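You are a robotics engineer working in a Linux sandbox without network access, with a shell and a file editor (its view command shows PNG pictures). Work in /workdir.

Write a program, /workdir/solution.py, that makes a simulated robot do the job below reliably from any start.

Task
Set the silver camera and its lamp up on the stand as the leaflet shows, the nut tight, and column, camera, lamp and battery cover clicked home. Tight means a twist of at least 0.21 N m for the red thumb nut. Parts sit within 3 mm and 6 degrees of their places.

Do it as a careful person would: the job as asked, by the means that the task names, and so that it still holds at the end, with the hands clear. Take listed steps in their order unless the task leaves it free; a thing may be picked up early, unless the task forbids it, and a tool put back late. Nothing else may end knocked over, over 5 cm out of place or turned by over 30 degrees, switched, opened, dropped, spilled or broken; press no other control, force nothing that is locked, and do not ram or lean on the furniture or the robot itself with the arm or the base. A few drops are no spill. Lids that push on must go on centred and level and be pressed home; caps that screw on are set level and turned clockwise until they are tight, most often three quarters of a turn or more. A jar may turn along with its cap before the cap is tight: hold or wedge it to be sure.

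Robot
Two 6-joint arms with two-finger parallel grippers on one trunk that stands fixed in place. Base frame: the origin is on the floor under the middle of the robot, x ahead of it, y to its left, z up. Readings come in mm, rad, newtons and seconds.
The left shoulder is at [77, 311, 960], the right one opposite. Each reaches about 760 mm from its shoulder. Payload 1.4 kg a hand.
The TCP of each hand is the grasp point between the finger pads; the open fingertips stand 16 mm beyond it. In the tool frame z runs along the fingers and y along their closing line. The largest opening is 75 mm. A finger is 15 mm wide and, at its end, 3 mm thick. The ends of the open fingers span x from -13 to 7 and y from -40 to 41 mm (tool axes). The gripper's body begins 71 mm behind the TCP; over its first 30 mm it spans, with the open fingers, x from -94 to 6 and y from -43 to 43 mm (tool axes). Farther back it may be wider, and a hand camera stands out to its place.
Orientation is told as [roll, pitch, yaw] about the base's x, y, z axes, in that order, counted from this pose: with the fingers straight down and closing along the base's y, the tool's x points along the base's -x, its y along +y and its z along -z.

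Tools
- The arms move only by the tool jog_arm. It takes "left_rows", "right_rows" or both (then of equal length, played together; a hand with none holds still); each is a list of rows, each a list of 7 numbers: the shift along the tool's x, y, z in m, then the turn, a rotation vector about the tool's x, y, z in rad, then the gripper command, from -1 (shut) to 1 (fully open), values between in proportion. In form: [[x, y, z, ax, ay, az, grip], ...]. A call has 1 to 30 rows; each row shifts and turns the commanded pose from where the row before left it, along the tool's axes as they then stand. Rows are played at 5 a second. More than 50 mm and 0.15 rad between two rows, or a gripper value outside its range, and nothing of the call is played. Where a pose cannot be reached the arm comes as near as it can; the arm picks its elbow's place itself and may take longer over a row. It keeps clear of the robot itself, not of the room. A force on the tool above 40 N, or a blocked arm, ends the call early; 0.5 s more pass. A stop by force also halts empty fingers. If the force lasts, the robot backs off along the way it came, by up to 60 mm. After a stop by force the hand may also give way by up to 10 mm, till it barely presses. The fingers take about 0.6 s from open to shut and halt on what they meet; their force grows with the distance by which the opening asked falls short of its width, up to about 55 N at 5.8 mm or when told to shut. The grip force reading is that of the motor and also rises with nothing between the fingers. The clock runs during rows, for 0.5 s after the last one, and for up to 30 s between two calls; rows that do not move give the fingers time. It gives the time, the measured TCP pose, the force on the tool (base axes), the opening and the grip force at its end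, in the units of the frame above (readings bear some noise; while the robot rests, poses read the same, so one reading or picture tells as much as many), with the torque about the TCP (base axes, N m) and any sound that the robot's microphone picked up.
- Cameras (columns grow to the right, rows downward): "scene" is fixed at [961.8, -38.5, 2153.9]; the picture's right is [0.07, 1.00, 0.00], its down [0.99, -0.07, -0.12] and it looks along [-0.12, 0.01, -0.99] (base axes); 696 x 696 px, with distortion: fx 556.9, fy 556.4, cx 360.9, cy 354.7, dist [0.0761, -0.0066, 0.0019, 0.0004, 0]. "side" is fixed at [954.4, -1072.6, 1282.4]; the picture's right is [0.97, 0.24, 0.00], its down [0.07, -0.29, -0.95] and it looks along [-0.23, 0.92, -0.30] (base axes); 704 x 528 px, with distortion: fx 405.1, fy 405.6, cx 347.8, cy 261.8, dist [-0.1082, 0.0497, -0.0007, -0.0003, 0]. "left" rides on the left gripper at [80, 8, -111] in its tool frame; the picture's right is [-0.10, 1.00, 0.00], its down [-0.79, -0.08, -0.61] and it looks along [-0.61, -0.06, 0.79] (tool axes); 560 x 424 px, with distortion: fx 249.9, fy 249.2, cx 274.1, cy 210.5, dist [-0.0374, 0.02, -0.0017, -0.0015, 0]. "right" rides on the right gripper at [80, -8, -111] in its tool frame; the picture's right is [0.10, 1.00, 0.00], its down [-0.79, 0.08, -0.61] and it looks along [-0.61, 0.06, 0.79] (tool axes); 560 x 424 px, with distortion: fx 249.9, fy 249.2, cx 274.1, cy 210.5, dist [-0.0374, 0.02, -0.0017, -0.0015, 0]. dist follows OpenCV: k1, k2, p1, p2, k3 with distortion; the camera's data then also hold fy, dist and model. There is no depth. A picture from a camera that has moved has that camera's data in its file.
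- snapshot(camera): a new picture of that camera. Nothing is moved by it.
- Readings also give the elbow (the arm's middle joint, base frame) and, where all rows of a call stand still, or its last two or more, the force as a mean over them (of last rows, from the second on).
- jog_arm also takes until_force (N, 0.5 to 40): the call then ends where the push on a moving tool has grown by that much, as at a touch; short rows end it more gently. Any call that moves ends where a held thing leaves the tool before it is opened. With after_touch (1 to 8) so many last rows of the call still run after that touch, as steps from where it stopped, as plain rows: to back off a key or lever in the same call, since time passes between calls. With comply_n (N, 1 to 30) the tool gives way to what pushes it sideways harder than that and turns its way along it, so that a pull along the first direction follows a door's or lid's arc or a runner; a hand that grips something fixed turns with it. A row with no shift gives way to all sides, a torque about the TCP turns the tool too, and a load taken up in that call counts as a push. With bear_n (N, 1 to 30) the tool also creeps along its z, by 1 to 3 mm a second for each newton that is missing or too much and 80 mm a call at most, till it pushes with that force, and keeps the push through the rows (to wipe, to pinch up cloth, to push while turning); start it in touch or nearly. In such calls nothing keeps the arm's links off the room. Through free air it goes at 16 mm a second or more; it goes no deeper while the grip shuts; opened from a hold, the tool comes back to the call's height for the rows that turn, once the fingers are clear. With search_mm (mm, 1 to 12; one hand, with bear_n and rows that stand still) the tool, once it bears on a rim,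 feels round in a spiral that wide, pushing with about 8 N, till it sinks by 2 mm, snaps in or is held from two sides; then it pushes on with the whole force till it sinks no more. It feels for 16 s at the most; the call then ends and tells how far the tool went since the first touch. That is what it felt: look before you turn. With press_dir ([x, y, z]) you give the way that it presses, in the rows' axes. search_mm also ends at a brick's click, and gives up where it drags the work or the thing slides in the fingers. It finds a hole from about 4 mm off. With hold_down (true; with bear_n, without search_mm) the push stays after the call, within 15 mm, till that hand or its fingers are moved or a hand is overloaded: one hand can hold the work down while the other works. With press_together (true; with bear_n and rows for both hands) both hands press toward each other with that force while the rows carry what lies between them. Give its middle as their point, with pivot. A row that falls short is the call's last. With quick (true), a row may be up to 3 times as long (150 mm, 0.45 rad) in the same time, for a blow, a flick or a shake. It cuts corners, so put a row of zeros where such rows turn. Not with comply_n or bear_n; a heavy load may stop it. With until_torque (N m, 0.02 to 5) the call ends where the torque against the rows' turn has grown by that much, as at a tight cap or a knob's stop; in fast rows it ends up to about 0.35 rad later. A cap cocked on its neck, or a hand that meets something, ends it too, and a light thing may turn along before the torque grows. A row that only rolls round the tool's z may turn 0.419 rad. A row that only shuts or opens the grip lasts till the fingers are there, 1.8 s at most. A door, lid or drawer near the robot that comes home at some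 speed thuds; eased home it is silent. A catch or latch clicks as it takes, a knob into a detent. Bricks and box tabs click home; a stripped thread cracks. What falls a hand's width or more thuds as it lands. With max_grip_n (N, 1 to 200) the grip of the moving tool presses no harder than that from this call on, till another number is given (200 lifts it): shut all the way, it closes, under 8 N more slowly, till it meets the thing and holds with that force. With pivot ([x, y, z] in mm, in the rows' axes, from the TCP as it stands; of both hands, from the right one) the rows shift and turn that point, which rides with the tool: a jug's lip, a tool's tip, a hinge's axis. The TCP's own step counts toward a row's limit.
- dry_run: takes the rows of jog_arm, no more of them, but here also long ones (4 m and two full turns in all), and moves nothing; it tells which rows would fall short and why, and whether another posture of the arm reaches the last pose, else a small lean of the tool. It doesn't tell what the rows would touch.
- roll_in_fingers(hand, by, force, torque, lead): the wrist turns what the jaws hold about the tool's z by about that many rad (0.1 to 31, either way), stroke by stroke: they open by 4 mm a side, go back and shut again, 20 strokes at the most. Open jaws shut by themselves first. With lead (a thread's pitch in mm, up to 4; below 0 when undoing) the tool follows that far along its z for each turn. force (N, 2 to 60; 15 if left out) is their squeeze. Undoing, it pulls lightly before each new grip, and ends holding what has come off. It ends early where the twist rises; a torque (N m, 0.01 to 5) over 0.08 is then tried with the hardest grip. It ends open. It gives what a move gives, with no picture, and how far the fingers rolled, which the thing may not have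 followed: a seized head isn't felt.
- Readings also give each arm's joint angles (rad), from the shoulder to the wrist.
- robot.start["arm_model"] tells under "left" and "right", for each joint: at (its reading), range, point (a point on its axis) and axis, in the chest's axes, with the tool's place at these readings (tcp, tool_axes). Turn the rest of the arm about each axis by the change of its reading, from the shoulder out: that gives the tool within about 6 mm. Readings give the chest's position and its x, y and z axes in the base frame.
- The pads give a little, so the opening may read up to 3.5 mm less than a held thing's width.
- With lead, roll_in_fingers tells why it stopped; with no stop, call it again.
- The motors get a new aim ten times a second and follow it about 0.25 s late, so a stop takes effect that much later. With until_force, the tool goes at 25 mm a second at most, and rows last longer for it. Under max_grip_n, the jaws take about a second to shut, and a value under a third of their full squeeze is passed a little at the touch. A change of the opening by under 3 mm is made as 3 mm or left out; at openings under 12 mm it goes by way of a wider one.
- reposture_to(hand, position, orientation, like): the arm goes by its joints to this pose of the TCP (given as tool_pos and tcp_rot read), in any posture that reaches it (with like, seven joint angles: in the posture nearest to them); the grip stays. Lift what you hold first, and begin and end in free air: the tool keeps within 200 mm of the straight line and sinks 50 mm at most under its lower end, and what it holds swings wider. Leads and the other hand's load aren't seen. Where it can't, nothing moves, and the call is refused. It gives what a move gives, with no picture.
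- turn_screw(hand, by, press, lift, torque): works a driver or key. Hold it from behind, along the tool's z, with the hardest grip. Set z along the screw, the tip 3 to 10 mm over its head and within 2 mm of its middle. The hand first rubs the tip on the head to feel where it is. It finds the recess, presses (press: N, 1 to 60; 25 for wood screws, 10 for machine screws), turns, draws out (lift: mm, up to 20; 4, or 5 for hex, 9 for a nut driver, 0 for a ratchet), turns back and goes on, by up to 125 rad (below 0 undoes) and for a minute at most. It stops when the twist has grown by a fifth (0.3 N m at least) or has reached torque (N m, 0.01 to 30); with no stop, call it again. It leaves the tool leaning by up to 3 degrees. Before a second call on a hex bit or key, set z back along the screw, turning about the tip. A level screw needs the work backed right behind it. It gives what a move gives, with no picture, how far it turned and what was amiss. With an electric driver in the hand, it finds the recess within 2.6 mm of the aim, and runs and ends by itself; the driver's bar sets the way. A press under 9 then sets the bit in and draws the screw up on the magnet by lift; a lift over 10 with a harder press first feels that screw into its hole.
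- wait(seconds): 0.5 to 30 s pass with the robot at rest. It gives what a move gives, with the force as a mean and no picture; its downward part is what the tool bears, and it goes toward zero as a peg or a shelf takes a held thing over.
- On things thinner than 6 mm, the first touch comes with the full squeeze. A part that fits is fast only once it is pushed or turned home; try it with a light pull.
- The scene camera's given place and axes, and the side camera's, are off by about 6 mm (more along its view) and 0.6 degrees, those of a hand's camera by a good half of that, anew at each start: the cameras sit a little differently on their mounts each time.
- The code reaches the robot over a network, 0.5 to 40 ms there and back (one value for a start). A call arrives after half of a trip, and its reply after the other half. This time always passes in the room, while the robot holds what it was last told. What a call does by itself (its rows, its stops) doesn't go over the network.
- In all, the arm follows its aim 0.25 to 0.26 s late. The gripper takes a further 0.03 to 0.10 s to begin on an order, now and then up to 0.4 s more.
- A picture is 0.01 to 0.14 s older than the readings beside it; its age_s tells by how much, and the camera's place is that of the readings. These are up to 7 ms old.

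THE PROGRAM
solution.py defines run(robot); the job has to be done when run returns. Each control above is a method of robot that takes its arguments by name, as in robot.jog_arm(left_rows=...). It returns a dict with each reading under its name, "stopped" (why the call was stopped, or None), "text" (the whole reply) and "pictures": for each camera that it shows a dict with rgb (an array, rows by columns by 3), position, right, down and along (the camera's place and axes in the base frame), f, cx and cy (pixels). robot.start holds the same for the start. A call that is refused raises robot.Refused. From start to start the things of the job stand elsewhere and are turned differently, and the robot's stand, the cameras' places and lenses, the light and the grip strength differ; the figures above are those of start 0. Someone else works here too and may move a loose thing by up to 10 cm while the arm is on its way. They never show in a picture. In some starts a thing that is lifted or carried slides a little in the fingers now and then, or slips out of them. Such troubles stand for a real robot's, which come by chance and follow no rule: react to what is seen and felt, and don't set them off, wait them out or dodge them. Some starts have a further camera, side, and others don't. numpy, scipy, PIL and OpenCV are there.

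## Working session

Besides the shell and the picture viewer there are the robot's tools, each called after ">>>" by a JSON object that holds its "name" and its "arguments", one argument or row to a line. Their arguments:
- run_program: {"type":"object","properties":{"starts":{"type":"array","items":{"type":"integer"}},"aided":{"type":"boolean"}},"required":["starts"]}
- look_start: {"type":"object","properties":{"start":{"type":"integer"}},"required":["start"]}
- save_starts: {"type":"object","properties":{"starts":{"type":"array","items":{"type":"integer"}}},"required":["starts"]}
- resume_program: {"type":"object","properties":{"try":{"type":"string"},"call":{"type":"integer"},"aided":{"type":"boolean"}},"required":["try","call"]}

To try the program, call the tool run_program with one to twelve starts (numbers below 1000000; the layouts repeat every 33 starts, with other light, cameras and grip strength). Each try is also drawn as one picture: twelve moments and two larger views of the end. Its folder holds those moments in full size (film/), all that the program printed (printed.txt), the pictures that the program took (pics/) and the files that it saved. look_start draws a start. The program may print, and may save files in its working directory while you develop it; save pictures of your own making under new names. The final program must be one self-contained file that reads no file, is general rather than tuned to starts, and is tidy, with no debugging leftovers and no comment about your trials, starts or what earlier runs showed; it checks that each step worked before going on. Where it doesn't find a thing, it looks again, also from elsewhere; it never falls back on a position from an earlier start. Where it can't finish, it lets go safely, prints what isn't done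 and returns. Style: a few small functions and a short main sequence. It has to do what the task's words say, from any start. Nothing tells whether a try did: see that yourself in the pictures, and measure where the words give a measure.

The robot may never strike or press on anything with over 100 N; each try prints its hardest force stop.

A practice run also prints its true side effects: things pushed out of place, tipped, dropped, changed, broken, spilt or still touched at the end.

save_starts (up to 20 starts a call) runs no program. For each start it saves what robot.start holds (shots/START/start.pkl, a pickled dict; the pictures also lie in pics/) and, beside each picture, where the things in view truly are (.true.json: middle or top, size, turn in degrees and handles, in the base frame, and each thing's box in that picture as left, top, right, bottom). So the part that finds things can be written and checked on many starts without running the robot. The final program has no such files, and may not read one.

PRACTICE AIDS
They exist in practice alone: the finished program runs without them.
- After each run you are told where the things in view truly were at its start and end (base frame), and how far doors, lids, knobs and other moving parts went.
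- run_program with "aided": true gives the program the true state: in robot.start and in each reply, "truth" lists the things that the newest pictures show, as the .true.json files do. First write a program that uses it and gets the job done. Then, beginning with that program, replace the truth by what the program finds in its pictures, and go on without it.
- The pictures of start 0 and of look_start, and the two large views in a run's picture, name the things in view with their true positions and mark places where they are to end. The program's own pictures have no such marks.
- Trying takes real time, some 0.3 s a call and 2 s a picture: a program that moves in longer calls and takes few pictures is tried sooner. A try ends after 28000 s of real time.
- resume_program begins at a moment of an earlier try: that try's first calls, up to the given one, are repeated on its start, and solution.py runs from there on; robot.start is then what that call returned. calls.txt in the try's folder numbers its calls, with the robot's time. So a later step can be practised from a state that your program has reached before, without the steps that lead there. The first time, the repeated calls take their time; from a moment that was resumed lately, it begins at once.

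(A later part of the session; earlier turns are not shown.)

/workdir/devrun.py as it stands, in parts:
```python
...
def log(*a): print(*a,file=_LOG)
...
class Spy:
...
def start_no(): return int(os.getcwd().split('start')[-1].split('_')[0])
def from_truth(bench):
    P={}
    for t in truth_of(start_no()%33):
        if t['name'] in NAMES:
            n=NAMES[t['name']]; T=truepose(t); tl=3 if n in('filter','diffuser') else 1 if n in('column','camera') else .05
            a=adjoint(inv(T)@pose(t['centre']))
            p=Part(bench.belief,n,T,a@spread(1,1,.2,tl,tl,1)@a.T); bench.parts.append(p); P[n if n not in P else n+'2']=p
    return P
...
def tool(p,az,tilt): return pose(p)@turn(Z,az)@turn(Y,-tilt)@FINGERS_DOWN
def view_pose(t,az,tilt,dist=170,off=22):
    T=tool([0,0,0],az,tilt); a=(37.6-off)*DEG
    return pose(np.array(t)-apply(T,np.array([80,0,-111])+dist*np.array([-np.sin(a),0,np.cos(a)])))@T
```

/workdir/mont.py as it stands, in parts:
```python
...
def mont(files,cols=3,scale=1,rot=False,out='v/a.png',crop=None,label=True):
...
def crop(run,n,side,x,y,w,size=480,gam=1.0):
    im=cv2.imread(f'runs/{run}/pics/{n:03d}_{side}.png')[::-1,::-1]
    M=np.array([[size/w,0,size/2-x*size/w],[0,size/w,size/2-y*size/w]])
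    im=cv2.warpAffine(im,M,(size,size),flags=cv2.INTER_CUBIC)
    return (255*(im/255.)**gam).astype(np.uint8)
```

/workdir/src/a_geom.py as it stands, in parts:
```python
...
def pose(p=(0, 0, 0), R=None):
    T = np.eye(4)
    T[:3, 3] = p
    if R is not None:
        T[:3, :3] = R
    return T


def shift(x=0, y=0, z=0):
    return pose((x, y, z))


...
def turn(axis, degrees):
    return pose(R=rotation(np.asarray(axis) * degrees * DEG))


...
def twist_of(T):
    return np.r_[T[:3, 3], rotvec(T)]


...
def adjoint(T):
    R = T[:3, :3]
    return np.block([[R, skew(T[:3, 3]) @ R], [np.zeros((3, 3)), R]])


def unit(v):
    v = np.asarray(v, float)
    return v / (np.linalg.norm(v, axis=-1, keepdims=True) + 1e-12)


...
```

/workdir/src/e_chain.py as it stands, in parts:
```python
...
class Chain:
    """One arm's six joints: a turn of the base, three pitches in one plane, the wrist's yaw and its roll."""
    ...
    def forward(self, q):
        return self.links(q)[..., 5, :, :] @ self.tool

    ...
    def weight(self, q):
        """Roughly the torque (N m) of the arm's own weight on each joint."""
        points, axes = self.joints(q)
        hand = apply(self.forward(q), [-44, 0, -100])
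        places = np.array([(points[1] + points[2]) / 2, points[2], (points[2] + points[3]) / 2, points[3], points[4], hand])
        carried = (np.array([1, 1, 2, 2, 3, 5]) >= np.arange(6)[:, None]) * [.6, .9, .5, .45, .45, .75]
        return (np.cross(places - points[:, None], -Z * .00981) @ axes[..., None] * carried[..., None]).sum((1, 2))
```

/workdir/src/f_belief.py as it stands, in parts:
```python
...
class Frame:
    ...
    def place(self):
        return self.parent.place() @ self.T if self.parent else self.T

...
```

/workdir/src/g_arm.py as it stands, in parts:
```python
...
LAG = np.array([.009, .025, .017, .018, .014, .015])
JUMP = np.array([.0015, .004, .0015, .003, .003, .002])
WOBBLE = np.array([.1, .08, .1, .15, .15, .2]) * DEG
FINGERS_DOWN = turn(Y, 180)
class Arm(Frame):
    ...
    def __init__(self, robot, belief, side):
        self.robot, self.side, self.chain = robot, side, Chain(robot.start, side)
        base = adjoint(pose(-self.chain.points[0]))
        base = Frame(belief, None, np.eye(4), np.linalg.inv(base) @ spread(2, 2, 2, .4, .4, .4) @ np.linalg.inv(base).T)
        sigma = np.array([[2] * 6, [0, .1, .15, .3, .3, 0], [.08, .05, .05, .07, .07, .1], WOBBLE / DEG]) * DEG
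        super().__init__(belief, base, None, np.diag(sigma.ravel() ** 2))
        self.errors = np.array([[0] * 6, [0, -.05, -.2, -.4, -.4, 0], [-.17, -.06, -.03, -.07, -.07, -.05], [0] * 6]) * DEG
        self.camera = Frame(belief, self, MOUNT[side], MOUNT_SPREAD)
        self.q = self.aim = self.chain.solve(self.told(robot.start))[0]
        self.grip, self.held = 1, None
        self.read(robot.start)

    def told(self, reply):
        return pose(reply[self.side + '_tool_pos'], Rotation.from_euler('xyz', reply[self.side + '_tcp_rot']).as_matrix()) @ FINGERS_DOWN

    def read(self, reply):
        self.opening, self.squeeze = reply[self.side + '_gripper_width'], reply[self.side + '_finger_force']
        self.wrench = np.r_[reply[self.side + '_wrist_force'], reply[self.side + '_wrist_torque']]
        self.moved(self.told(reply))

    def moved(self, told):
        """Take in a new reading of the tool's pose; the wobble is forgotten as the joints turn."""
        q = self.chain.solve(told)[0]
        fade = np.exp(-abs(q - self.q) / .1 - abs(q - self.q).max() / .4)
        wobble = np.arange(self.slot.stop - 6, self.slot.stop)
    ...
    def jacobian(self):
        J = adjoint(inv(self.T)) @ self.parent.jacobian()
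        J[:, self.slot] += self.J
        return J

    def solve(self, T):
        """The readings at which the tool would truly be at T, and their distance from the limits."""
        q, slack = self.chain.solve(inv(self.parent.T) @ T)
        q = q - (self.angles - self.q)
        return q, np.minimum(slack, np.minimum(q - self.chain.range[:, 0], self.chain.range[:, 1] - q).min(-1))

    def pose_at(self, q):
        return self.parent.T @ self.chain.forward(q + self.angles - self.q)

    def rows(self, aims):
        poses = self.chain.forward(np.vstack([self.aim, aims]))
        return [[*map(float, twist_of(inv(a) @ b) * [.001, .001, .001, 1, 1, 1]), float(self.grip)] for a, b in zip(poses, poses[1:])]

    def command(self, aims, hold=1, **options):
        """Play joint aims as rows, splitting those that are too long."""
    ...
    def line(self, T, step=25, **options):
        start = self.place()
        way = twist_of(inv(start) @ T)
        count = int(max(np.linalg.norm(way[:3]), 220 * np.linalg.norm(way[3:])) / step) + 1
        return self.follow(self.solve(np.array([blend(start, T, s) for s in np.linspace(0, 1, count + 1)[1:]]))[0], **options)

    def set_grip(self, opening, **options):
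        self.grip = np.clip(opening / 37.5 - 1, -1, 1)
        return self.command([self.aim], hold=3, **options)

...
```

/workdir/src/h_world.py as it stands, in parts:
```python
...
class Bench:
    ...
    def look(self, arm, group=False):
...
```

```bash
cd /workdir; cat $(ls -d runs/* | tail -1)/log.txt | cut -c1-620 | tail -n +12| head -120
```

```text
  pic o003 call 10
held 21.4 55.8 [ 0.23  0.58  0.67 -0.13  0.94  0.04]
   fit foot True q 0.71 n 311 s 2.9 [-0.76 -0.22  0.37  0.07 -0.04  0.07]
   fit column True q 0.69 n 166 s 0.8 [ 0.14 -0.24 -0.7   0.24 -0.3  -0.05]
  pic o004 call 12
   fit column True q 0.69 n 197 s 1.8 [-0.14  1.79  0.35  1.3   0.09  0.22]
  pic o005 call 15
   fit column True q 0.70 n 197 s 0.3 [-0.    0.05  0.05  0.03  0.   -0.02]
  pic o006 call 17
REL [ 1.6  -6.2  63.19 -1.43 -0.34 -0.1 ] F [-3.8  -2.3  -1.9   0.02 -0.06  0.02] t 26.9
     settle [-0.87  5.49  4.1   1.28  0.29  0.06] [  1.92  13.93  14.73 -28.19  -0.74   4.72]
        step [  0.     0.   -14.28   0.     0.     0.  ] got [-0.03 -0.8  -3.85 -1.32  0.85 -0.51]
     settle [-0.14  3.66  2.74  0.96  0.28 -0.01] [  0.03   0.8  -27.43   1.32  -0.85   0.51]
        step [ 0.    0.   -9.53  0.    0.   -5.06] got [-0.67  0.97 -3.43  2.26 -0.79 -3.21]
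     settle [-0.62  3.3   2.36  0.99  0.31 -0.1 ] [  0.67  -0.97 -25.1   -2.26   0.79 -16.86]
        step [ 0.   0.  -8.6  0.   0.   0. ] got [-0.09 -0.89  1.96 -3.07  0.24 -0.23]
     settle [-0.48  2.75  2.2   0.83  0.32 -0.15] [  0.09   0.89 -31.55   3.07  -0.24   0.23]
        step [ 0.    0.   -7.24  0.    0.    0.  ] got [ 0.11  0.31 -1.28  0.98  0.05  0.1 ]
     settle [-0.37  2.78  2.1   0.86  0.32 -0.16] [ -0.11  -0.31 -28.96  -0.98  -0.05  -0.1 ]
        step [ 0.    0.   -7.21  0.    0.    0.  ] got [-0.33  0.88 -7.9   1.07  0.68  0.97]
     settle [-0.24  0.17  0.01  0.52  0.26 -0.05] [  0.33  -0.88 -24.31  -1.07  -0.68  -0.97]
   fit column True q 0.69 n 197 s 0.2 [-0.01  0.04  0.03  0.03 -0.   -0.  ]
  pic o007 call 24
REL [ 0.58 -0.2  49.79 -0.56 -0.28  0.04] F [-4.   -2.   -3.1   0.04 -0.04  0.01] t 33.2
     settle [-0.59  0.21 -1.78  0.56  0.28 -0.04] [  0.33  -0.88 -24.31  -1.07  -0.68  -0.97]
        step [0.   0.   0.   0.   0.   5.74] got [-0.08 -0.98  2.13 -2.23 -1.39  5.89]
     settle [ 0.38  0.01 -1.91  0.47  0.03  0.19] [ 0.08  0.98 -2.13  2.23  1.39 14.85]
        step [ 0.    0.    0.    0.    0.   -3.92] got [ 0.29 -0.29  0.46 -0.12  1.14 -4.93]
     settle [-0.1   0.14 -1.86  0.47  0.21 -0.02] [ -0.29   0.29  -0.46   0.12  -1.14 -13.99]
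        step [0.   0.   0.   0.   0.   1.08] got [-1.47  0.2  -0.21  0.61 -2.85  0.5 ]
     settle [-0.59  0.23 -1.75  0.54  0.08  0.04] [ 1.47 -0.2   0.21 -0.61  2.85 15.58]
        step [0.   0.   0.   0.   0.   5.37] got [ 1.03  0.24 -0.03  0.23  1.98  6.99]
     settle [ 0.74  0.44 -1.66  0.54 -0.01  0.29] [-1.03 -0.24  0.03 -0.23 -1.98 13.37]
        step [ 0.    0.    0.    0.    0.   -7.58] got [ 0.26  1.44 -2.33  3.04  1.33 -3.91]
     settle [-0.06  0.72 -1.5   0.67  0.17  0.18] [ -0.26  -1.44   2.33  -3.04  -1.33 -18.66]
        step [0.   0.   0.   0.   0.   0.22] got [-0.08 -1.44  2.9  -1.6  -1.54  4.24]
     settle [ 0.49  1.03 -1.46  0.64 -0.02  0.34] [ 0.08  1.44 -2.9   1.6   1.54 10.98]
        step [  0.     0.     7.19 -11.7    0.    -7.17] got [ 0.61 -0.21 12.7  -6.37  0.93 -5.03]
     settle [-0.21  3.86  2.06  0.99  0.23  0.08] [ -0.61   0.21  11.49 -23.33  -0.93 -17.14]
        step [ 0.    0.   -9.7   0.    0.   -4.77] got [-1.33  0.54 -1.92  0.9  -2.07 -7.29]
     settle [-1.44  3.48  1.94  1.    0.31 -0.19] [  1.33  -0.54 -24.77  -0.9    2.07 -12.47]
   fit column True q 0.68 n 197 s 0.3 [-0.    0.04  0.04  0.04 -0.   -0.02]
  pic o008 call 33
REL [ 1.34 -3.62 46.   -1.   -0.33  0.13] F [-1.5  -0.7  -3.3   0.03 -0.03 -0.05] t 41.4
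  [34] jog_arm None ['the right tool went since the first touch: [0.0, -0.9, 0.0]']
REL [-2.39 13.93 44.72  5.6   0.88  0.42] F [-2.5  -2.    5.9  -0.1   0.05  0.06] t 60.2
   fit column True q 0.64 n 183 s 0.8 [-0.07 -0.03  0.11 -0.05  0.05 -0.01]
  pic o009 call 35
REL [-1.24 14.34 45.29  5.63  0.8   0.37] F [-2.5  -2.    5.9  -0.1   0.05  0.06] t 60.2
REL [-1.45 15.12 46.2   5.75  0.68  0.27] F [-0.4  -0.2   1.7   0.    0.09 -0.02] t 61.7
  pic o010 call 39
REL [-1.5  15.41 46.31  4.62  0.43  0.26] F [ 5.    1.4   0.5   0.04 -0.04  0.07] t 65.2
```

```bash
cd /workdir; export OPENBLAS_NUM_THREADS=1; python3 - <<'EOF'
from mont import *
a=cv2.imread('runs/014_start3/o006.jpg'); b=cv2.imread('runs/014_start3/o007.jpg')
import glob; print(sorted(glob.glob('runs/014_start3/pics/*.png')))
mont([cv2.resize(b,None,fx=.62,fy=.62),crop('014_start3',15,'right',285,345,90,520,.6),crop('014_start3',17,'right',285,355,90,520,.6),crop('014_start3',24,'right',285,355,90,520,.6)],2)
EOF
```

```text
['runs/014_start3/pics/000_left.png', 'runs/014_start3/pics/000_right.png', 'runs/014_start3/pics/000_scene.png', 'runs/014_start3/pics/000_side.png', 'runs/014_start3/pics/005_right.png', 'runs/014_start3/pics/008_right.png', 'runs/014_start3/pics/013_right.png', 'runs/014_start3/pics/015_right.png', 'runs/014_start3/pics/019_right.png', 'runs/014_start3/pics/021_right.png', 'runs/014_start3/pics/029_right.png', 'runs/014_start3/pics/040_right.png', 'runs/014_start3/pics/043_right.png', 'runs/014_start3/pics/047_right.png'][ WARN:0@0.066] global loadsave.cpp:275 findDecoder imread_('runs/014_start3/pics/017_right.png'): can't open/read file: check file path/integrity
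Traceback (most recent call last):
  File "<stdin>", line 4, in <module>
  File "/workdir/mont.py", line 18, in crop
    im=cv2.imread(f'runs/{run}/pics/{n:03d}_{side}.png')[::-1,::-1]
       ~~~~~~~~~~~~~~~~~~~~~~~~~~~~~~~~~~~~~~~~~~~~~~~~~^^^^^^^^^^^
TypeError: 'NoneType' object is not subscriptable
```

View /workdir/v/a.png

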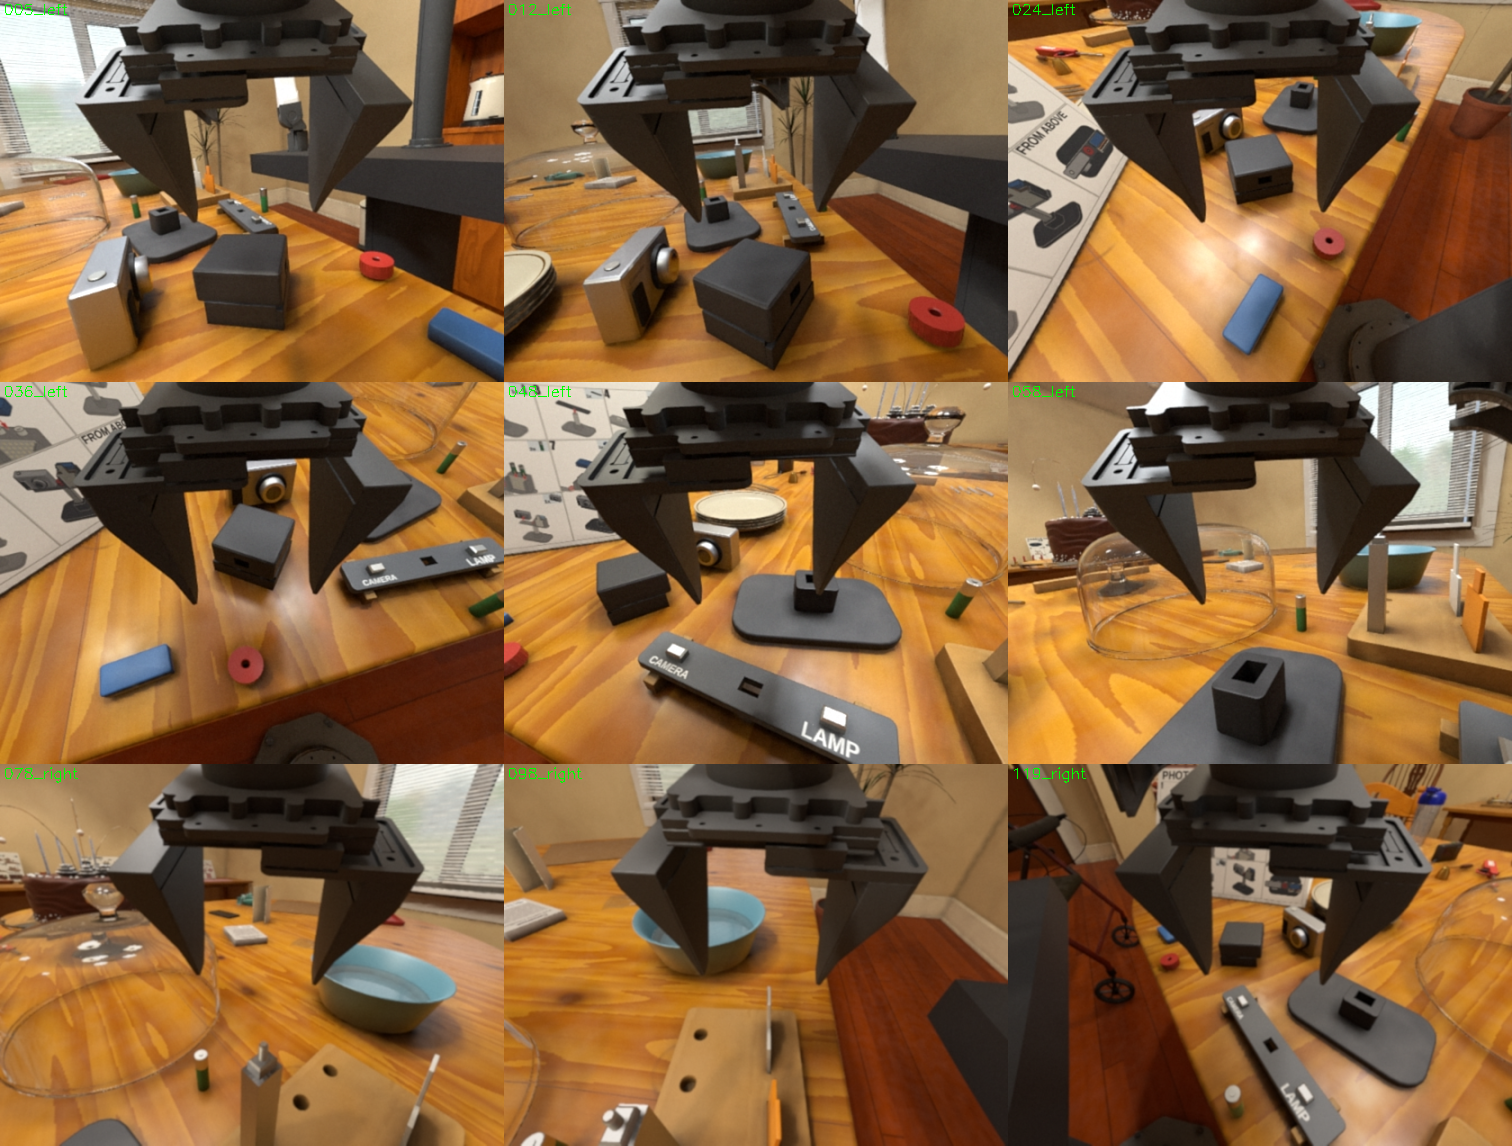

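```bash
cd /workdir; export OPENBLAS_NUM_THREADS=1; python3 - <<'EOF'
from mont import *
b=cv2.imread('runs/014_start3/o007.jpg')
mont([cv2.resize(b,None,fx=.55,fy=.55),crop('014_start3',19,'right',285,345,120,460,.6),crop('014_start3',21,'right',285,345,120,460,.6),crop('014_start3',29,'right',285,345,120,460,.6)],2)
EOF
```

```text
(no output)
```

View /workdir/v/a.png

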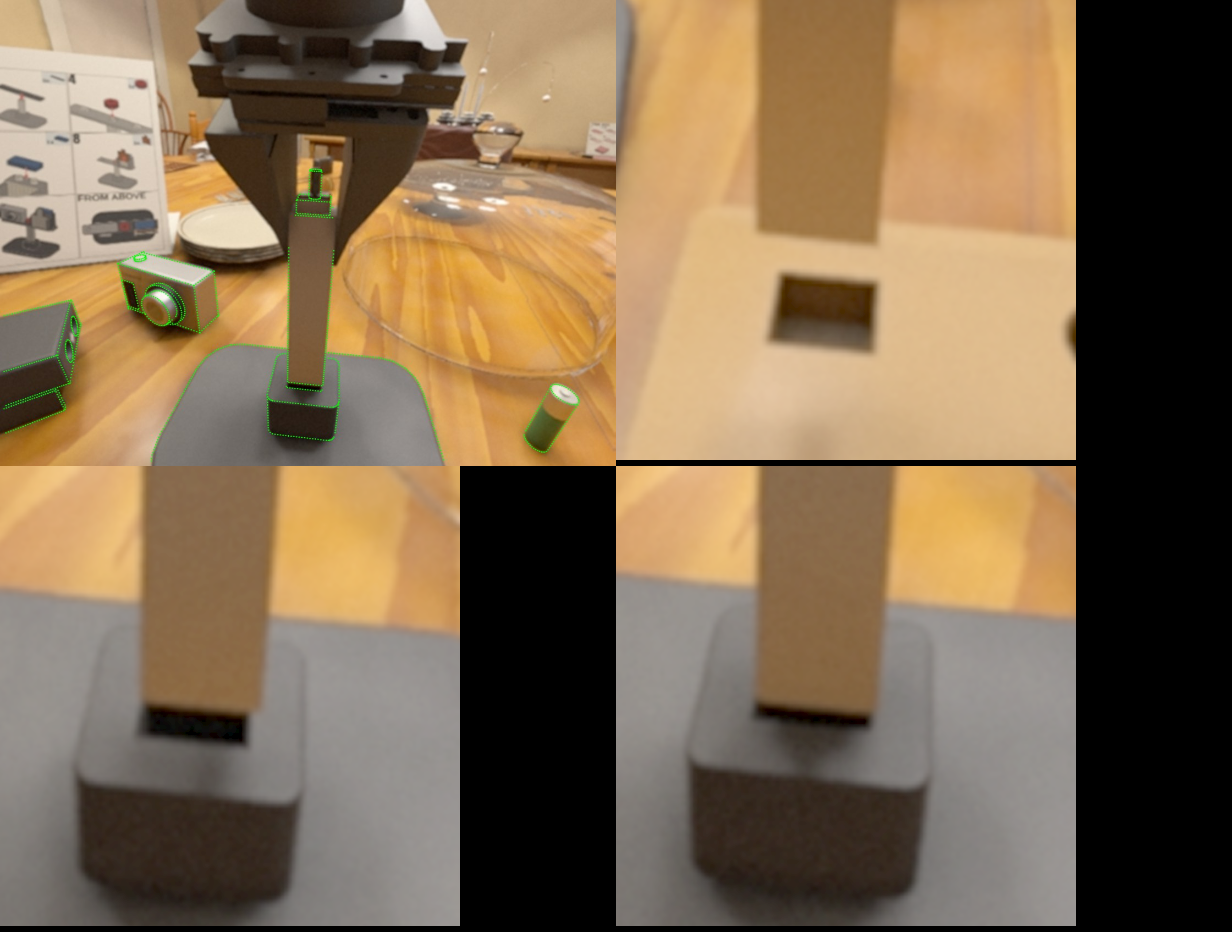

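```bash
cd /workdir; python3 - <<'EOF'
s=open('src/g_arm.py').read()
s=s.replace('''        self.moved(self.told(reply))

    def moved(self, told):
        """Take in a new reading of the tool's pose; the wobble is forgotten as the joints turn."""
        q = self.chain.solve(told)[0]
''','''        q = np.array(reply[self.side + '_joint angles'])[Chain.USED]
        J = self.chain.jacobian(q) * POSE_WEIGHT[:, None]
        self.moved(q + np.linalg.solve(J.T @ J + np.eye(6), J.T @ (POSE_WEIGHT * twist_of(inv(self.chain.forward(q)) @ self.told(reply)))))

    def moved(self, q):
        """Take in a new posture; the wobble is forgotten as the joints turn."""
''')
s=s.replace("WOBBLE = np","POSE_WEIGHT = np.array([.0035, .0035, .0035, 1, 1, 1])\nWOBBLE = np",1)
s=s.replace("self.q = self.aim = self.chain.solve(self.told(robot.start))[0]","self.q = self.aim = self.chain.rest")
open('src/g_arm.py','w').write(s)
EOF
cat > solution.py <<'EOF'
exec(open('/workdir/devrun.py').read())
def run(robot):
    robot=Spy(robot); B=Bench(robot); P=from_truth(B); R=B.right; L=B.left
    L.line(view_pose([420,150,780],-30,20,260),hold=2); B.look(L,True)
    L.set_grip(0)
    L.line(tool([450,250,800],-8,30),hold=2); B.look(L,True)
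    L.line(tool([450,250,770],-8,30),step=4)
    K0=np.array([80,80,80,10,10,10.]); q0=L.q.copy(); T0=L.place(); data=[]
    J=L.chain.jacobian(L.q); Jw=T0[:3,:3]@(adjoint(shift(-6,0,-16))@J)[:3]/1000
    log('z',T0[:3,3],'Jw',Jw)
    for F in [(0,0,-3),(0,0,-6),(0,0,-9),(0,0,-12),(0,0,-16),(0,0,-20),(0,3,-20),(0,6,-20),(0,-6,-20),(4,0,-20),(-4,0,-20),(0,0,-20),(0,0,-12),(0,0,-6),(0,0,0)]:
        a=q0+Jw.T@F/K0
        L.command(np.linspace(L.aim,a,3)[1:],hold=3)
        log(F,'lead',(L.aim-L.q)*1000,'dq',(L.q-q0)*1000,'dp',L.place()[:3,3]-T0[:3,3],'F',L.wrench)
        data.append((L.aim-L.q,L.q,L.wrench))
    L.line(tool([450,250,900],-8,30),hold=2)
    # dynamic trailing: moves of several sizes and durations
    for j in (0,1,2,3,4,5):
        out=[]
        for size,n in ((.02,1),(.02,4),(.06,2),(.06,6),(.01,1),(.005,1)):
            for sg in (1,-1):
                q1=L.q.copy(); a=L.q.copy(); a[j]+=sg*(size+LAG[j]); b=L.q.copy(); b[j]+=sg*LAG[j]
                L.command(np.linspace(b,a,n+1)[1:],hold=1); out.append((L.q-q1)[j]*1000*sg-size*1000); data.append((L.aim-L.q,L.q,L.wrench))
        log(j,np.array(out))
    pickle.dump((data,robot.start['arm_model']),open('d.pkl','wb'))
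EOF
```

```text
(no output)
```

>>> {"name": "run_program", "arguments": {
  "starts": [3]
}}

```text
start 3: the program ran to its end; ended at 126 s after 94 calls; force stops 0; side effects: none; picture: runs/015_start3/film.png
truly, at the start (base frame, mm): photo stand foot middle [473.0, -109.0, 782.0], turned -75.0 degrees; camera bracket middle [349.0, -84.0, 782.0], turned -93.0 degrees; green battery middle [287.0, -112.0, 785.0], turned 62.0 degrees; green battery middle [521.0, -266.0, 785.0], turned -113.0 degrees; amber filter middle [348.0, -289.0, 807.0], turned -85.0 degrees; white diffuser middle [358.0, -379.0, 816.0], turned -85.0 degrees; square column middle [428.0, -268.0, 831.0], turned -85.0 degrees; red thumb nut middle [298.0, 138.0, 768.0], turned 57.0 degrees; silver camera middle [520.0, 62.0, 790.0], turned -90.0 degrees; black photo lamp middle [418.0, 98.0, 784.0], turned 52.0 degrees; blue battery cover middle [320.0, 231.0, 766.0], turned -85.0 degrees; bracket rest middle [349.0, -84.0, 767.0], turned -93.0 degrees; camera parts holder middle [387.0, -331.0, 771.0], turned -85.0 degrees; glass cake dome middle [720.0, -230.0, 862.0], turned 0.0 degrees; blue washing bowl middle [490.0, -580.0, 801.0], turned 0.0 degrees
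truly, at the end (base frame, mm): photo stand foot middle [473.0, -109.0, 782.0], turned -75.0 degrees; camera bracket middle [349.0, -84.0, 782.0], turned -93.0 degrees; green battery middle [287.0, -112.0, 785.0], turned 62.0 degrees; green battery middle [521.0, -266.0, 785.0], turned -113.0 degrees; amber filter middle [348.0, -289.0, 807.0], turned -85.0 degrees; white diffuser middle [358.0, -379.0, 816.0], turned -85.0 degrees; square column middle [428.0, -268.0, 831.0], turned -85.0 degrees; red thumb nut middle [298.0, 138.0, 768.0], turned 57.0 degrees; silver camera middle [520.0, 62.0, 790.0], turned -90.0 degrees; black photo lamp middle [418.0, 98.0, 784.0], turned 52.0 degrees; blue battery cover middle [320.0, 231.0, 766.0], turned -85.0 degrees; photo stand leaflet middle [558.0, 382.0, 893.0], turned -49.0 degrees; bracket rest middle [349.0, -84.0, 767.0], turned -93.0 degrees; camera parts holder middle [387.0, -331.0, 771.0], turned -85.0 degrees; side plate middle [710.0, 90.0, 789.0], turned -25.0 degrees; side plate middle [710.0, 90.0, 782.0], turned 2.0 degrees
```

```bash
cd /workdir; cat $(ls -d runs/* | tail -1)/log.txt | cut -c1-320 | head -120
```

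```text
   group camera q 0.59 n 1130 s 1.1 [ 1.61  5.19  3.84 -0.27  0.42 -0.66]
  pic o001 call 2
   group camera q 0.53 n 564 s 1.2 [ 1.34  1.4   1.03  0.23 -0.12  0.27]
  pic o002 call 5
z [445.58 252.47 777.57] Jw [[-0.05 -0.19 -0.43 -0.25  0.02 -0.01]
 [-0.39  0.02  0.05  0.03  0.18 -0.05]
 [ 0.   -0.38 -0.26 -0.08 -0.    0.  ]]
(0, 0, -3) lead [ 1.02 15.19  9.3  22.93 -0.42  0.44] dq [-1.07 -1.03  0.36  1.4   0.67 -0.45] dp [ 0.19 -0.65  0.37] F [-0.2  -0.2   5.9   0.03 -0.07  0.02]
(0, 0, -6) lead [ 2.45 28.91 19.21 45.14  0.07  0.6 ] dq [-2.54 -0.59  0.09  3.52  0.41 -0.63] dp [-0.17  0.25  0.11] F [-0.8  -0.4   5.9   0.02 -0.07  0.  ]
(0, 0, -9) lead [ 1.02 42.78 28.43 68.58 -0.42  0.46] dq [-1.16 -0.31  0.53  4.39  1.15 -0.5 ] dp [-0.7  -0.42 -0.18] F [-0.7   0.2   8.5  -0.01 -0.01 -0.03]
(0, 0, -12) lead [ 1.41 56.74 38.06 90.64  0.52 -0.27] dq [-1.59 -0.12  0.55  6.67  0.45  0.21] dp [-1.26 -0.3  -0.44] F [-0.2   0.4  12.3  -0.06 -0.01  0.  ]
(0, 0, -16) lead [  2.82  76.01  49.29 118.61   1.65   0.89] dq [-3.06 -0.52  2.19 11.13 -0.36 -0.97] dp [-2.82  0.68 -1.05] F [ 0.2  -0.5  13.7   0.01 -0.07  0.01]
(0, 0, -20) lead [  2.38  94.57  61.5  146.81   1.98   0.68] dq [-2.68 -0.2   2.85 15.36 -0.36 -0.79] dp [-4.18  0.57 -1.66] F [-0.5   0.3  18.8  -0.03 -0.11 -0.01]
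(0, 3, -20) lead [ -9.4   94.69  63.74 155.59  50.97 -12.82] dq [-5.47  0.47  2.43 15.11  4.98 -2.14] dp [-4.05  0.69 -1.78] F [-0.9  -2.8  19.3  -0.1  -0.12 -0.02]
(0, 6, -20) lead [-22.58  95.43  65.47 163.42 101.67 -27.94] dq [-6.86  0.52  2.53 15.8   8.6  -1.87] dp [-4.13  1.83 -1.88] F [-0.9  -5.3  19.5  -0.13 -0.18  0.01]
(0, -6, -20) lead [  26.64   92.55   55.63  133.21 -100.2    28.07] dq [ 2.19  0.23  5.06 11.91 -6.82  1.53] dp [-4.65 -1.53 -2.1 ] F [ 0.2   5.7  20.4   0.08 -0.15 -0.07]
(4, 0, -20) lead [-0.69 84.36 42.08 58.4   7.18 -2.24] dq [-1.89  0.4   0.99  5.14  2.92 -0.44] dp [-1.18 -0.48 -0.61] F [-2.2   1.   18.2   0.   -0.01  0.02]
(-4, 0, -20) lead [  1.52 104.5   76.48 242.68  -6.88   2.8 ] dq [ 0.45 -0.53  9.15 18.13  0.02 -0.33] dp [-7.54 -0.11 -3.3 ] F [ 3.  -0.2 21.1  0.  -0.2  0. ]
(0, 0, -20) lead [ -0.51  94.48  62.12 146.91   0.08  -0.17] dq [ 0.2  -0.11  2.23 15.26  1.54  0.06] dp [-4.06 -0.93 -1.52] F [-0.4   0.6  20.   -0.07 -0.09 -0.01]
(0, 0, -12) lead [ 1.72 56.47 37.69 92.03 -0.4   0.37] dq [-1.91  0.15  0.92  5.27  1.37 -0.44] dp [-1.04  0.05 -0.49] F [-0.9  -0.5  13.8   0.   -0.11  0.01]
(0, 0, -6) lead [ 1.35 28.93 19.14 45.11 -0.47 -0.32] dq [-1.44 -0.62  0.16  3.54  0.96  0.29] dp [-0.22 -0.43  0.13] F [-2.2   0.6   7.4   0.04 -0.1  -0.01]
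(0, 0, 0) lead [ 1.09  1.84  0.31 -1.15 -1.43  0.91] dq [-1.09 -1.84 -0.31  1.15  1.43 -0.91] dp [ 0.13 -0.48  0.44] F [-1.2   0.7   2.4  -0.03 -0.01 -0.02]
0 [ 4.89  1.06  2.39  0.06  4.17  2.42  2.33 -0.67  2.24  0.53  2.36  0.09]
1 [13.3   1.05  8.31 -3.25  6.54  8.23  2.79 -0.07 10.13  0.55  2.78 -2.11]
2 [-2.14  4.29  1.06  0.09  1.25 -2.38 -2.43 -0.66  2.25 -2.76  4.33  4.21]
3 [ 2.4  -5.94  1.6  -0.43  7.33  4.23  0.89  0.26  0.45 -3.07 -3.05  3.77]
4 [ 0.55 -4.5  -2.06  0.97 -1.14 -0.68 -4.17  1.27 -1.19 -1.74  1.61 -0.  ]
5 [ 1.48  1.33  2.04  2.17  5.16 -0.31  3.37  1.09  0.06  5.43  2.58  2.99]
```

```bash
cd /workdir; export OPENBLAS_NUM_THREADS=1; python3 t9.py 2>&1 | grep -A1 " 3 res" | cut -c1-250; cat > solution.py <<'EOF'
exec(open('/workdir/devrun.py').read())
def run(robot):
    robot=Spy(robot); B=Bench(robot); R=B.right; L=B.left
    L.line(tool([520,150,960],-15,40),hold=2)
    g0=L.q.copy(); rng=np.random.default_rng(0); ph=np.array([1,1,-1,1,1,1])
    for name,seq in [('none',[0,0,0,0]),('.8',[.8,-.8]*2),('1.1',[1.1,-1.1]*2),('1.4',[1.4,-1.4]*2),('1.8',[1.8,-1.8]*2),('dec',[1.6,-1.5,1.4,-1.3,1.2,-1.1,1,-.9]),('dec2',[2,-1.85,1.7,-1.55,1.4,-1.3,1.2,-1.1,1,-.9,.8,-.7]),('slow',[1,1,-1,-1,.9,.9,-.9,-.9])]:
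        E=[];P=[]
        for k in range(10):
            g=g0+rng.normal(size=6)*.006; e0=g-L.q
            aims=[g+a*ph*LAG for a in seq]+[g]
            r=robot.jog_arm(left_rows=L.rows(np.array(aims))) if max(np.abs(seq))<1.45 else robot.jog_arm(left_rows=L.rows(np.array(aims)),quick=True)
            L.aim=g; L.read(r); E.append((L.q-g)*1000); P.append(L.place()[:3,3]-L.pose_at(g)[:3,3])
        log(name,'mean',np.mean(E,0),'std',np.std(E,0),'pos',np.mean(P,0),np.std(P,0))
EOF
```

```text
1 left 3 res [0.67 0.58 0.51 0.29 0.27 0.24] off [-0.34 -0.57 -0.09  1.02  2.56 -0.79] flex [ 0.    0.05  0.08  0.66 -1.13  0.02] 
     back [-0.16 -0.11 -0.02 -0.02  0.04 -0.08] gb [-0.   -0.04 -0.01  0.24  0.28  0.62] mnt [-0.07 -1.19  0.73 -0.14  0.08  0.07] base [ 4.07 -0.05 -1.23  0.05 -0.18 -1.16]
--
1 right 3 res [0.53 0.84 0.71 0.22 0.15 0.19] off [-2.04 -0.32 -3.2   0.38 -3.15 -3.65] flex [ 0.    0.    0.83  0.26  1.63 -0.01] 
     back [-0.2  -0.08 -0.   -0.05 -0.06 -0.06] gb [ 0.   -0.02 -0.2   1.17 -0.04 -0.21] mnt [ 0.4  -0.52  0.82 -0.16  0.06 -0.02] base [ 2.49 -1.34 -0.26 -0.12  0.12  0.63]
--
3 left 3 res [0.44 0.62 0.62 0.15 0.13 0.13] off [-0.59  0.69 -1.43 -2.33 -0.32  0.4 ] flex [-0.    0.03  0.25  0.3  -0.47  0.04] 
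     back [-0.18 -0.05  0.01 -0.03 -0.16 -0.06] gb [ 0.    0.04 -0.09  0.14  0.18  1.36] mnt [-0.04 -0.09  0.42 -0.11  0.04  0.04] base [ 1.27  1.67  0.17  0.01 -0.89 -0.27]
--
3 right 3 res [0.4  0.41 0.32 0.15 0.11 0.13] off [-0.79 -0.39 -0.66 -0.28 -0.91  1.59] flex [ 0.    0.06  0.15  0.44 -0.19  0.  ] 
     back [-0.2  -0.1  -0.02 -0.05 -0.11 -0.07] gb [ 0.   -0.02 -0.04  1.06  0.11 -0.01] mnt [-0.   -0.09 -0.76 -0.07 -0.    0.  ] base [ 1.7  -1.75 -0.26  0.01 -0.02  0.38]
--
5 left 3 res [0.78 1.29 1.14 0.85 0.25 0.28] off [-1.49  0.52 -2.    2.76 -0.49 -2.65] flex [-0.   -0.02  0.33  0.08 -1.89  0.  ] 
     back [-0.16 -0.05  0.01 -0.11 -0.07 -0.11] gb [ 0.    0.03 -0.13  0.28  0.18  0.11] mnt [-1.33 -0.55  0.1   0.04  0.27  0.44] base [ 4.34  0.49 -2.12 -0.01 -0.07 -1.2 ]
--
5 right 3 res [0.78 2.32 0.85 0.32 0.24 0.3 ] off [-0.08 -1.13  3.91  1.54  1.81  2.29] flex [-0.    0.11 -0.91  1.79  0.31 -0.01] 
     back [-0.23 -0.13  0.03 -0.   -0.09 -0.09] gb [ 0.   -0.07  0.25  1.8   0.22 -0.29] mnt [-0.22 -1.76  1.37 -0.5  -0.24 -0.15] base [ 3.62 -2.42 -2.47  0.08  0.26  0.88]
```

>>> {"name": "run_program", "arguments": {
  "starts": [3]
}}

```text
start 3: the program ran to its end; ended at 159 s after 81 calls; force stops 0; side effects: none; picture: runs/016_start3/film.png
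truly, at the start (base frame, mm): photo stand foot middle [473.0, -109.0, 782.0], turned -75.0 degrees; camera bracket middle [349.0, -84.0, 782.0], turned -93.0 degrees; green battery middle [287.0, -112.0, 785.0], turned 62.0 degrees; green battery middle [521.0, -266.0, 785.0], turned -113.0 degrees; amber filter middle [348.0, -289.0, 807.0], turned -85.0 degrees; white diffuser middle [358.0, -379.0, 816.0], turned -85.0 degrees; square column middle [428.0, -268.0, 831.0], turned -85.0 degrees; red thumb nut middle [298.0, 138.0, 768.0], turned 57.0 degrees; silver camera middle [520.0, 62.0, 790.0], turned -90.0 degrees; black photo lamp middle [418.0, 98.0, 784.0], turned 52.0 degrees; blue battery cover middle [320.0, 231.0, 766.0], turned -85.0 degrees; bracket rest middle [349.0, -84.0, 767.0], turned -93.0 degrees; camera parts holder middle [387.0, -331.0, 771.0], turned -85.0 degrees; glass cake dome middle [720.0, -230.0, 862.0], turned 0.0 degrees; blue washing bowl middle [490.0, -580.0, 801.0], turned 0.0 degrees
truly, at the end (base frame, mm): photo stand foot middle [473.0, -109.0, 782.0], turned -75.0 degrees; camera bracket middle [349.0, -84.0, 782.0], turned -93.0 degrees; green battery middle [287.0, -112.0, 785.0], turned 62.0 degrees; green battery middle [521.0, -266.0, 785.0], turned -113.0 degrees; amber filter middle [348.0, -289.0, 807.0], turned -85.0 degrees; white diffuser middle [358.0, -379.0, 816.0], turned -85.0 degrees; square column middle [428.0, -268.0, 831.0], turned -85.0 degrees; red thumb nut middle [298.0, 138.0, 768.0], turned 57.0 degrees; silver camera middle [520.0, 62.0, 790.0], turned -90.0 degrees; black photo lamp middle [418.0, 98.0, 784.0], turned 52.0 degrees; blue battery cover middle [320.0, 231.0, 766.0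], turned -85.0 degrees; bracket rest middle [349.0, -84.0, 767.0], turned -93.0 degrees; camera parts holder middle [387.0, -331.0, 771.0], turned -85.0 degrees; photo stand leaflet middle [558.0, 382.0, 893.0], turned -49.0 degrees; side plate middle [710.0, 90.0, 789.0], turned -25.0 degrees; side plate middle [710.0, 90.0, 782.0], turned 2.0 degrees
```

```bash
cd /workdir; cat $(ls -d runs/* | tail -1)/log.txt | cut -c1-320 | head -60
```

```text
none mean [-0.12 -2.65 -0.83 -0.13  2.45 -2.66] std [5.   2.92 3.65 5.87 3.99 4.14] pos [0.41 0.48 1.56] [1.87 2.21 2.27]
.8 mean [-0.95 -1.02 -2.94  3.   -0.23 -1.61] std [3.28 6.49 5.47 5.56 2.77 3.63] pos [0.25 0.44 1.2 ] [1.94 1.57 3.08]
1.1 mean [-3.21 -1.7   0.4  -0.96 -1.38 -0.9 ] std [2.96 3.6  6.57 5.07 3.27 2.98] pos [0.53 1.27 0.74] [1.85 1.68 3.65]
1.4 mean [ 0.97  5.28  1.17  2.84 -1.04 -1.33] std [1.96 6.22 3.25 5.76 4.05 2.45] pos [-1.03 -0.28 -3.24] [1.43 0.86 3.73]
1.8 mean [-1.53  6.54 -2.21  3.82 -2.01 -2.96] std [2.23 4.47 4.61 2.95 2.91 1.68] pos [-0.1  0.6 -2.7] [1.42 0.89 2.79]
dec mean [-1.87  7.16 -4.16  1.17  0.55  1.  ] std [2.13 4.39 4.96 4.55 2.56 2.  ] pos [ 1.03  0.67 -1.93] [1.34 1.03 2.06]
dec2 mean [-0.43 10.64 -6.22  6.03  0.8   0.48] std [2.04 6.01 4.37 3.04 2.39 1.72] pos [ 0.32  0.23 -3.38] [1.06 0.89 2.68]
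slow mean [-0.45  5.68 -7.38  8.67 -1.29 -3.32] std [0.75 3.43 3.17 3.12 1.01 1.44] pos [ 0.02  0.15 -0.96] [0.72 0.62 1.87]
```

```bash
cd /workdir; cat > solution.py <<'EOF'
exec(open('/workdir/devrun.py').read())
def run(robot):
    robot=Spy(robot); B=Bench(robot); R=B.right; L=B.left; rng=np.random.default_rng(start_no()); data=[]
    for A,sy in ((L,1),(R,-1)):
        for k in range(12):
            while True:
                r=rng.uniform(300,620); az=-sy*rng.uniform(-5,22); T=tool([60+r*np.cos(az*DEG),sy*300+r*np.sin(az*DEG),rng.uniform(1000,1060) if sy<0 and r>480 else rng.uniform(930,1050)],az+rng.uniform(-30,30),rng.uniform(20,60))
                if A.solve(T)[1]>.15: break
            for m in range(7):
                q0=A.q.copy(); step=[25,8,4,4,2,8,25][m]
                if m: T=pose(unit(rng.normal(size=3))*[0,30,20,8,8,16,50][m]*(1 if m<6 else .6))@T
                if A.solve(T)[1]<.05: continue
                g=A.solve(T)[0]; A.line(T,step=step,hold=1)
                data.append(dict(side=A.side,m=m,q0=q0,g=g,q=A.q.copy(),aim=A.aim.copy(),w=A.chain.weight(A.q),F=A.wrench))
        A.line(tool([300,sy*330,1000],0,20))
    pickle.dump(data,open('d.pkl','wb'))
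EOF
```

```text
(no output)
```

>>> {"name": "run_program", "arguments": {
  "starts": [0,1,5]
}}

```text
start 0: the program ran to its end; ended at 276 s after 170 calls; force stops 0; side effects: none; picture: runs/017_start0/film.png
truly, at the start (base frame, mm): photo stand foot middle [577.0, 52.0, 782.0], turned -91.0 degrees; camera bracket middle [431.0, 65.0, 782.0], turned -122.0 degrees; green battery middle [392.0, -198.0, 785.0], turned -26.0 degrees; green battery middle [556.0, -68.0, 785.0], turned 138.0 degrees; amber filter middle [467.0, -158.0, 807.0], turned -93.0 degrees; white diffuser middle [467.0, -248.0, 816.0], turned -93.0 degrees; square column middle [549.0, -147.0, 831.0], turned -93.0 degrees; red thumb nut middle [418.0, 255.0, 768.0], turned 34.0 degrees; silver camera middle [581.0, 198.0, 782.0], turned 173.0 degrees; black photo lamp middle [492.0, 290.0, 795.0], turned -90.0 degrees; blue battery cover middle [486.0, 208.0, 766.0], turned 82.0 degrees; camera parts holder middle [502.0, -205.0, 771.0], turned -93.0 degrees; bracket rest middle [430.0, 48.0, 767.0], turned -99.0 degrees; photo stand leaflet middle [655.0, 529.0, 893.0], turned -47.0 degrees
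truly, at the end (base frame, mm): photo stand foot middle [577.0, 52.0, 782.0], turned -91.0 degrees; camera bracket middle [431.0, 65.0, 782.0], turned -122.0 degrees; green battery middle [392.0, -198.0, 785.0], turned -26.0 degrees; green battery middle [556.0, -68.0, 785.0], turned 138.0 degrees; amber filter middle [467.0, -158.0, 807.0], turned -93.0 degrees; white diffuser middle [467.0, -248.0, 816.0], turned -93.0 degrees; square column middle [549.0, -147.0, 831.0], turned -93.0 degrees; red thumb nut middle [418.0, 255.0, 768.0], turned 34.0 degrees; silver camera middle [581.0, 198.0, 782.0], turned 173.0 degrees; black photo lamp middle [492.0, 290.0, 795.0], turned -90.0 degrees; blue battery cover middle [486.0, 208.0, 766.0], turned 82.0 degrees; camera parts holder middle [502.0, -205.0, 771.0], turned -93.0 degrees; blue washing bowl middle [590.0, -430.0, 801.0], turned 0.0 degrees; bracket rest middle [430.0, 48.0, 767.0], turned -99.0 degrees; photo stand leaflet middle [655.0, 529.0, 893.0], turned -47.0 degrees

start 1: the program ran to its end; ended at 267 s after 168 calls; force stops 0; side effects: none; picture: runs/017_start1/film.png
truly, at the start (base frame, mm): photo stand foot middle [527.0, 48.0, 782.0], turned -92.0 degrees; camera bracket middle [385.0, 112.0, 782.0], turned -90.0 degrees; green battery middle [557.0, -115.0, 785.0], turned -173.0 degrees; green battery middle [438.0, -43.0, 785.0], turned 59.0 degrees; amber filter middle [373.0, -135.0, 807.0], turned -84.0 degrees; white diffuser middle [386.0, -224.0, 816.0], turned -84.0 degrees; square column middle [452.0, -111.0, 831.0], turned -84.0 degrees; red thumb nut middle [351.0, 323.0, 768.0], turned -83.0 degrees; silver camera middle [532.0, 220.0, 782.0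], turned 7.0 degrees; black photo lamp middle [431.0, 281.0, 795.0], turned -100.0 degrees; blue battery cover middle [348.0, 414.0, 766.0], turned -109.0 degrees; bracket rest middle [385.0, 112.0, 767.0], turned -90.0 degrees; camera parts holder middle [414.0, -176.0, 771.0], turned -84.0 degrees; blue washing bowl middle [540.0, -430.0, 801.0], turned 0.0 degrees
truly, at the end (base frame, mm): photo stand foot middle [527.0, 48.0, 782.0], turned -92.0 degrees; camera bracket middle [385.0, 112.0, 782.0], turned -90.0 degrees; green battery middle [557.0, -115.0, 785.0], turned -173.0 degrees; green battery middle [438.0, -43.0, 785.0], turned 59.0 degrees; amber filter middle [373.0, -135.0, 807.0], turned -84.0 degrees; white diffuser middle [386.0, -224.0, 816.0], turned -84.0 degrees; square column middle [452.0, -111.0, 831.0], turned -84.0 degrees; red thumb nut middle [351.0, 323.0, 768.0], turned -83.0 degrees; silver camera middle [532.0, 220.0, 782.0], turned 7.0 degrees; black photo lamp middle [431.0, 281.0, 795.0], turned -100.0 degrees; blue battery cover middle [348.0, 414.0, 766.0], turned -109.0 degrees; camera parts holder middle [414.0, -176.0, 771.0], turned -84.0 degrees; bracket rest middle [385.0, 112.0, 767.0], turned -90.0 degrees; blue washing bowl middle [540.0, -430.0, 801.0], turned 0.0 degrees; photo stand leaflet middle [605.0, 528.0, 893.0], turned -48.0 degrees

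start 5: the program ran to its end; ended at 262 s after 165 calls; force stops 0; side effects: none; picture: runs/017_start5/film.png
truly, at the start (base frame, mm): photo stand foot middle [588.0, 41.0, 782.0], turned -96.0 degrees; camera bracket middle [430.0, 60.0, 782.0], turned -89.0 degrees; green battery middle [423.0, -334.0, 785.0], turned -82.0 degrees; green battery middle [397.0, -174.0, 785.0], turned -1.0 degrees; amber filter middle [470.0, -136.0, 807.0], turned -81.0 degrees; white diffuser middle [487.0, -224.0, 816.0], turned -81.0 degrees; square column middle [548.0, -108.0, 831.0], turned -81.0 degrees; red thumb nut middle [420.0, 234.0, 768.0], turned -126.0 degrees; silver camera middle [611.0, 251.0, 782.0], turned -179.0 degrees; black photo lamp middle [506.0, 244.0, 784.0], turned 74.0 degrees; blue battery cover middle [398.0, 368.0, 766.0], turned 117.0 degrees; bracket rest middle [430.0, 60.0, 767.0], turned -89.0 degrees; camera parts holder middle [513.0, -174.0, 771.0], turned -81.0 degrees; blue washing bowl middle [590.0, -430.0, 801.0], turned 0.0 degrees
truly, at the end (base frame, mm): photo stand foot middle [588.0, 41.0, 782.0], turned -96.0 degrees; camera bracket middle [430.0, 60.0, 782.0], turned -89.0 degrees; green battery middle [423.0, -334.0, 785.0], turned -82.0 degrees; green battery middle [397.0, -174.0, 785.0], turned -1.0 degrees; amber filter middle [470.0, -136.0, 807.0], turned -81.0 degrees; white diffuser middle [487.0, -224.0, 816.0], turned -81.0 degrees; square column middle [548.0, -108.0, 831.0], turned -81.0 degrees; red thumb nut middle [420.0, 234.0, 768.0], turned -126.0 degrees; silver camera middle [611.0, 251.0, 782.0], turned -179.0 degrees; black photo lamp middle [506.0, 244.0, 784.0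], turned 74.0 degrees; blue battery cover middle [398.0, 368.0, 766.0], turned 117.0 degrees; camera parts holder middle [513.0, -174.0, 771.0], turned -81.0 degrees; blue washing bowl middle [590.0, -430.0, 801.0], turned 0.0 degrees; bracket rest middle [430.0, 60.0, 767.0], turned -89.0 degrees; photo stand leaflet middle [658.0, 532.0, 893.0], turned -51.0 degrees
```

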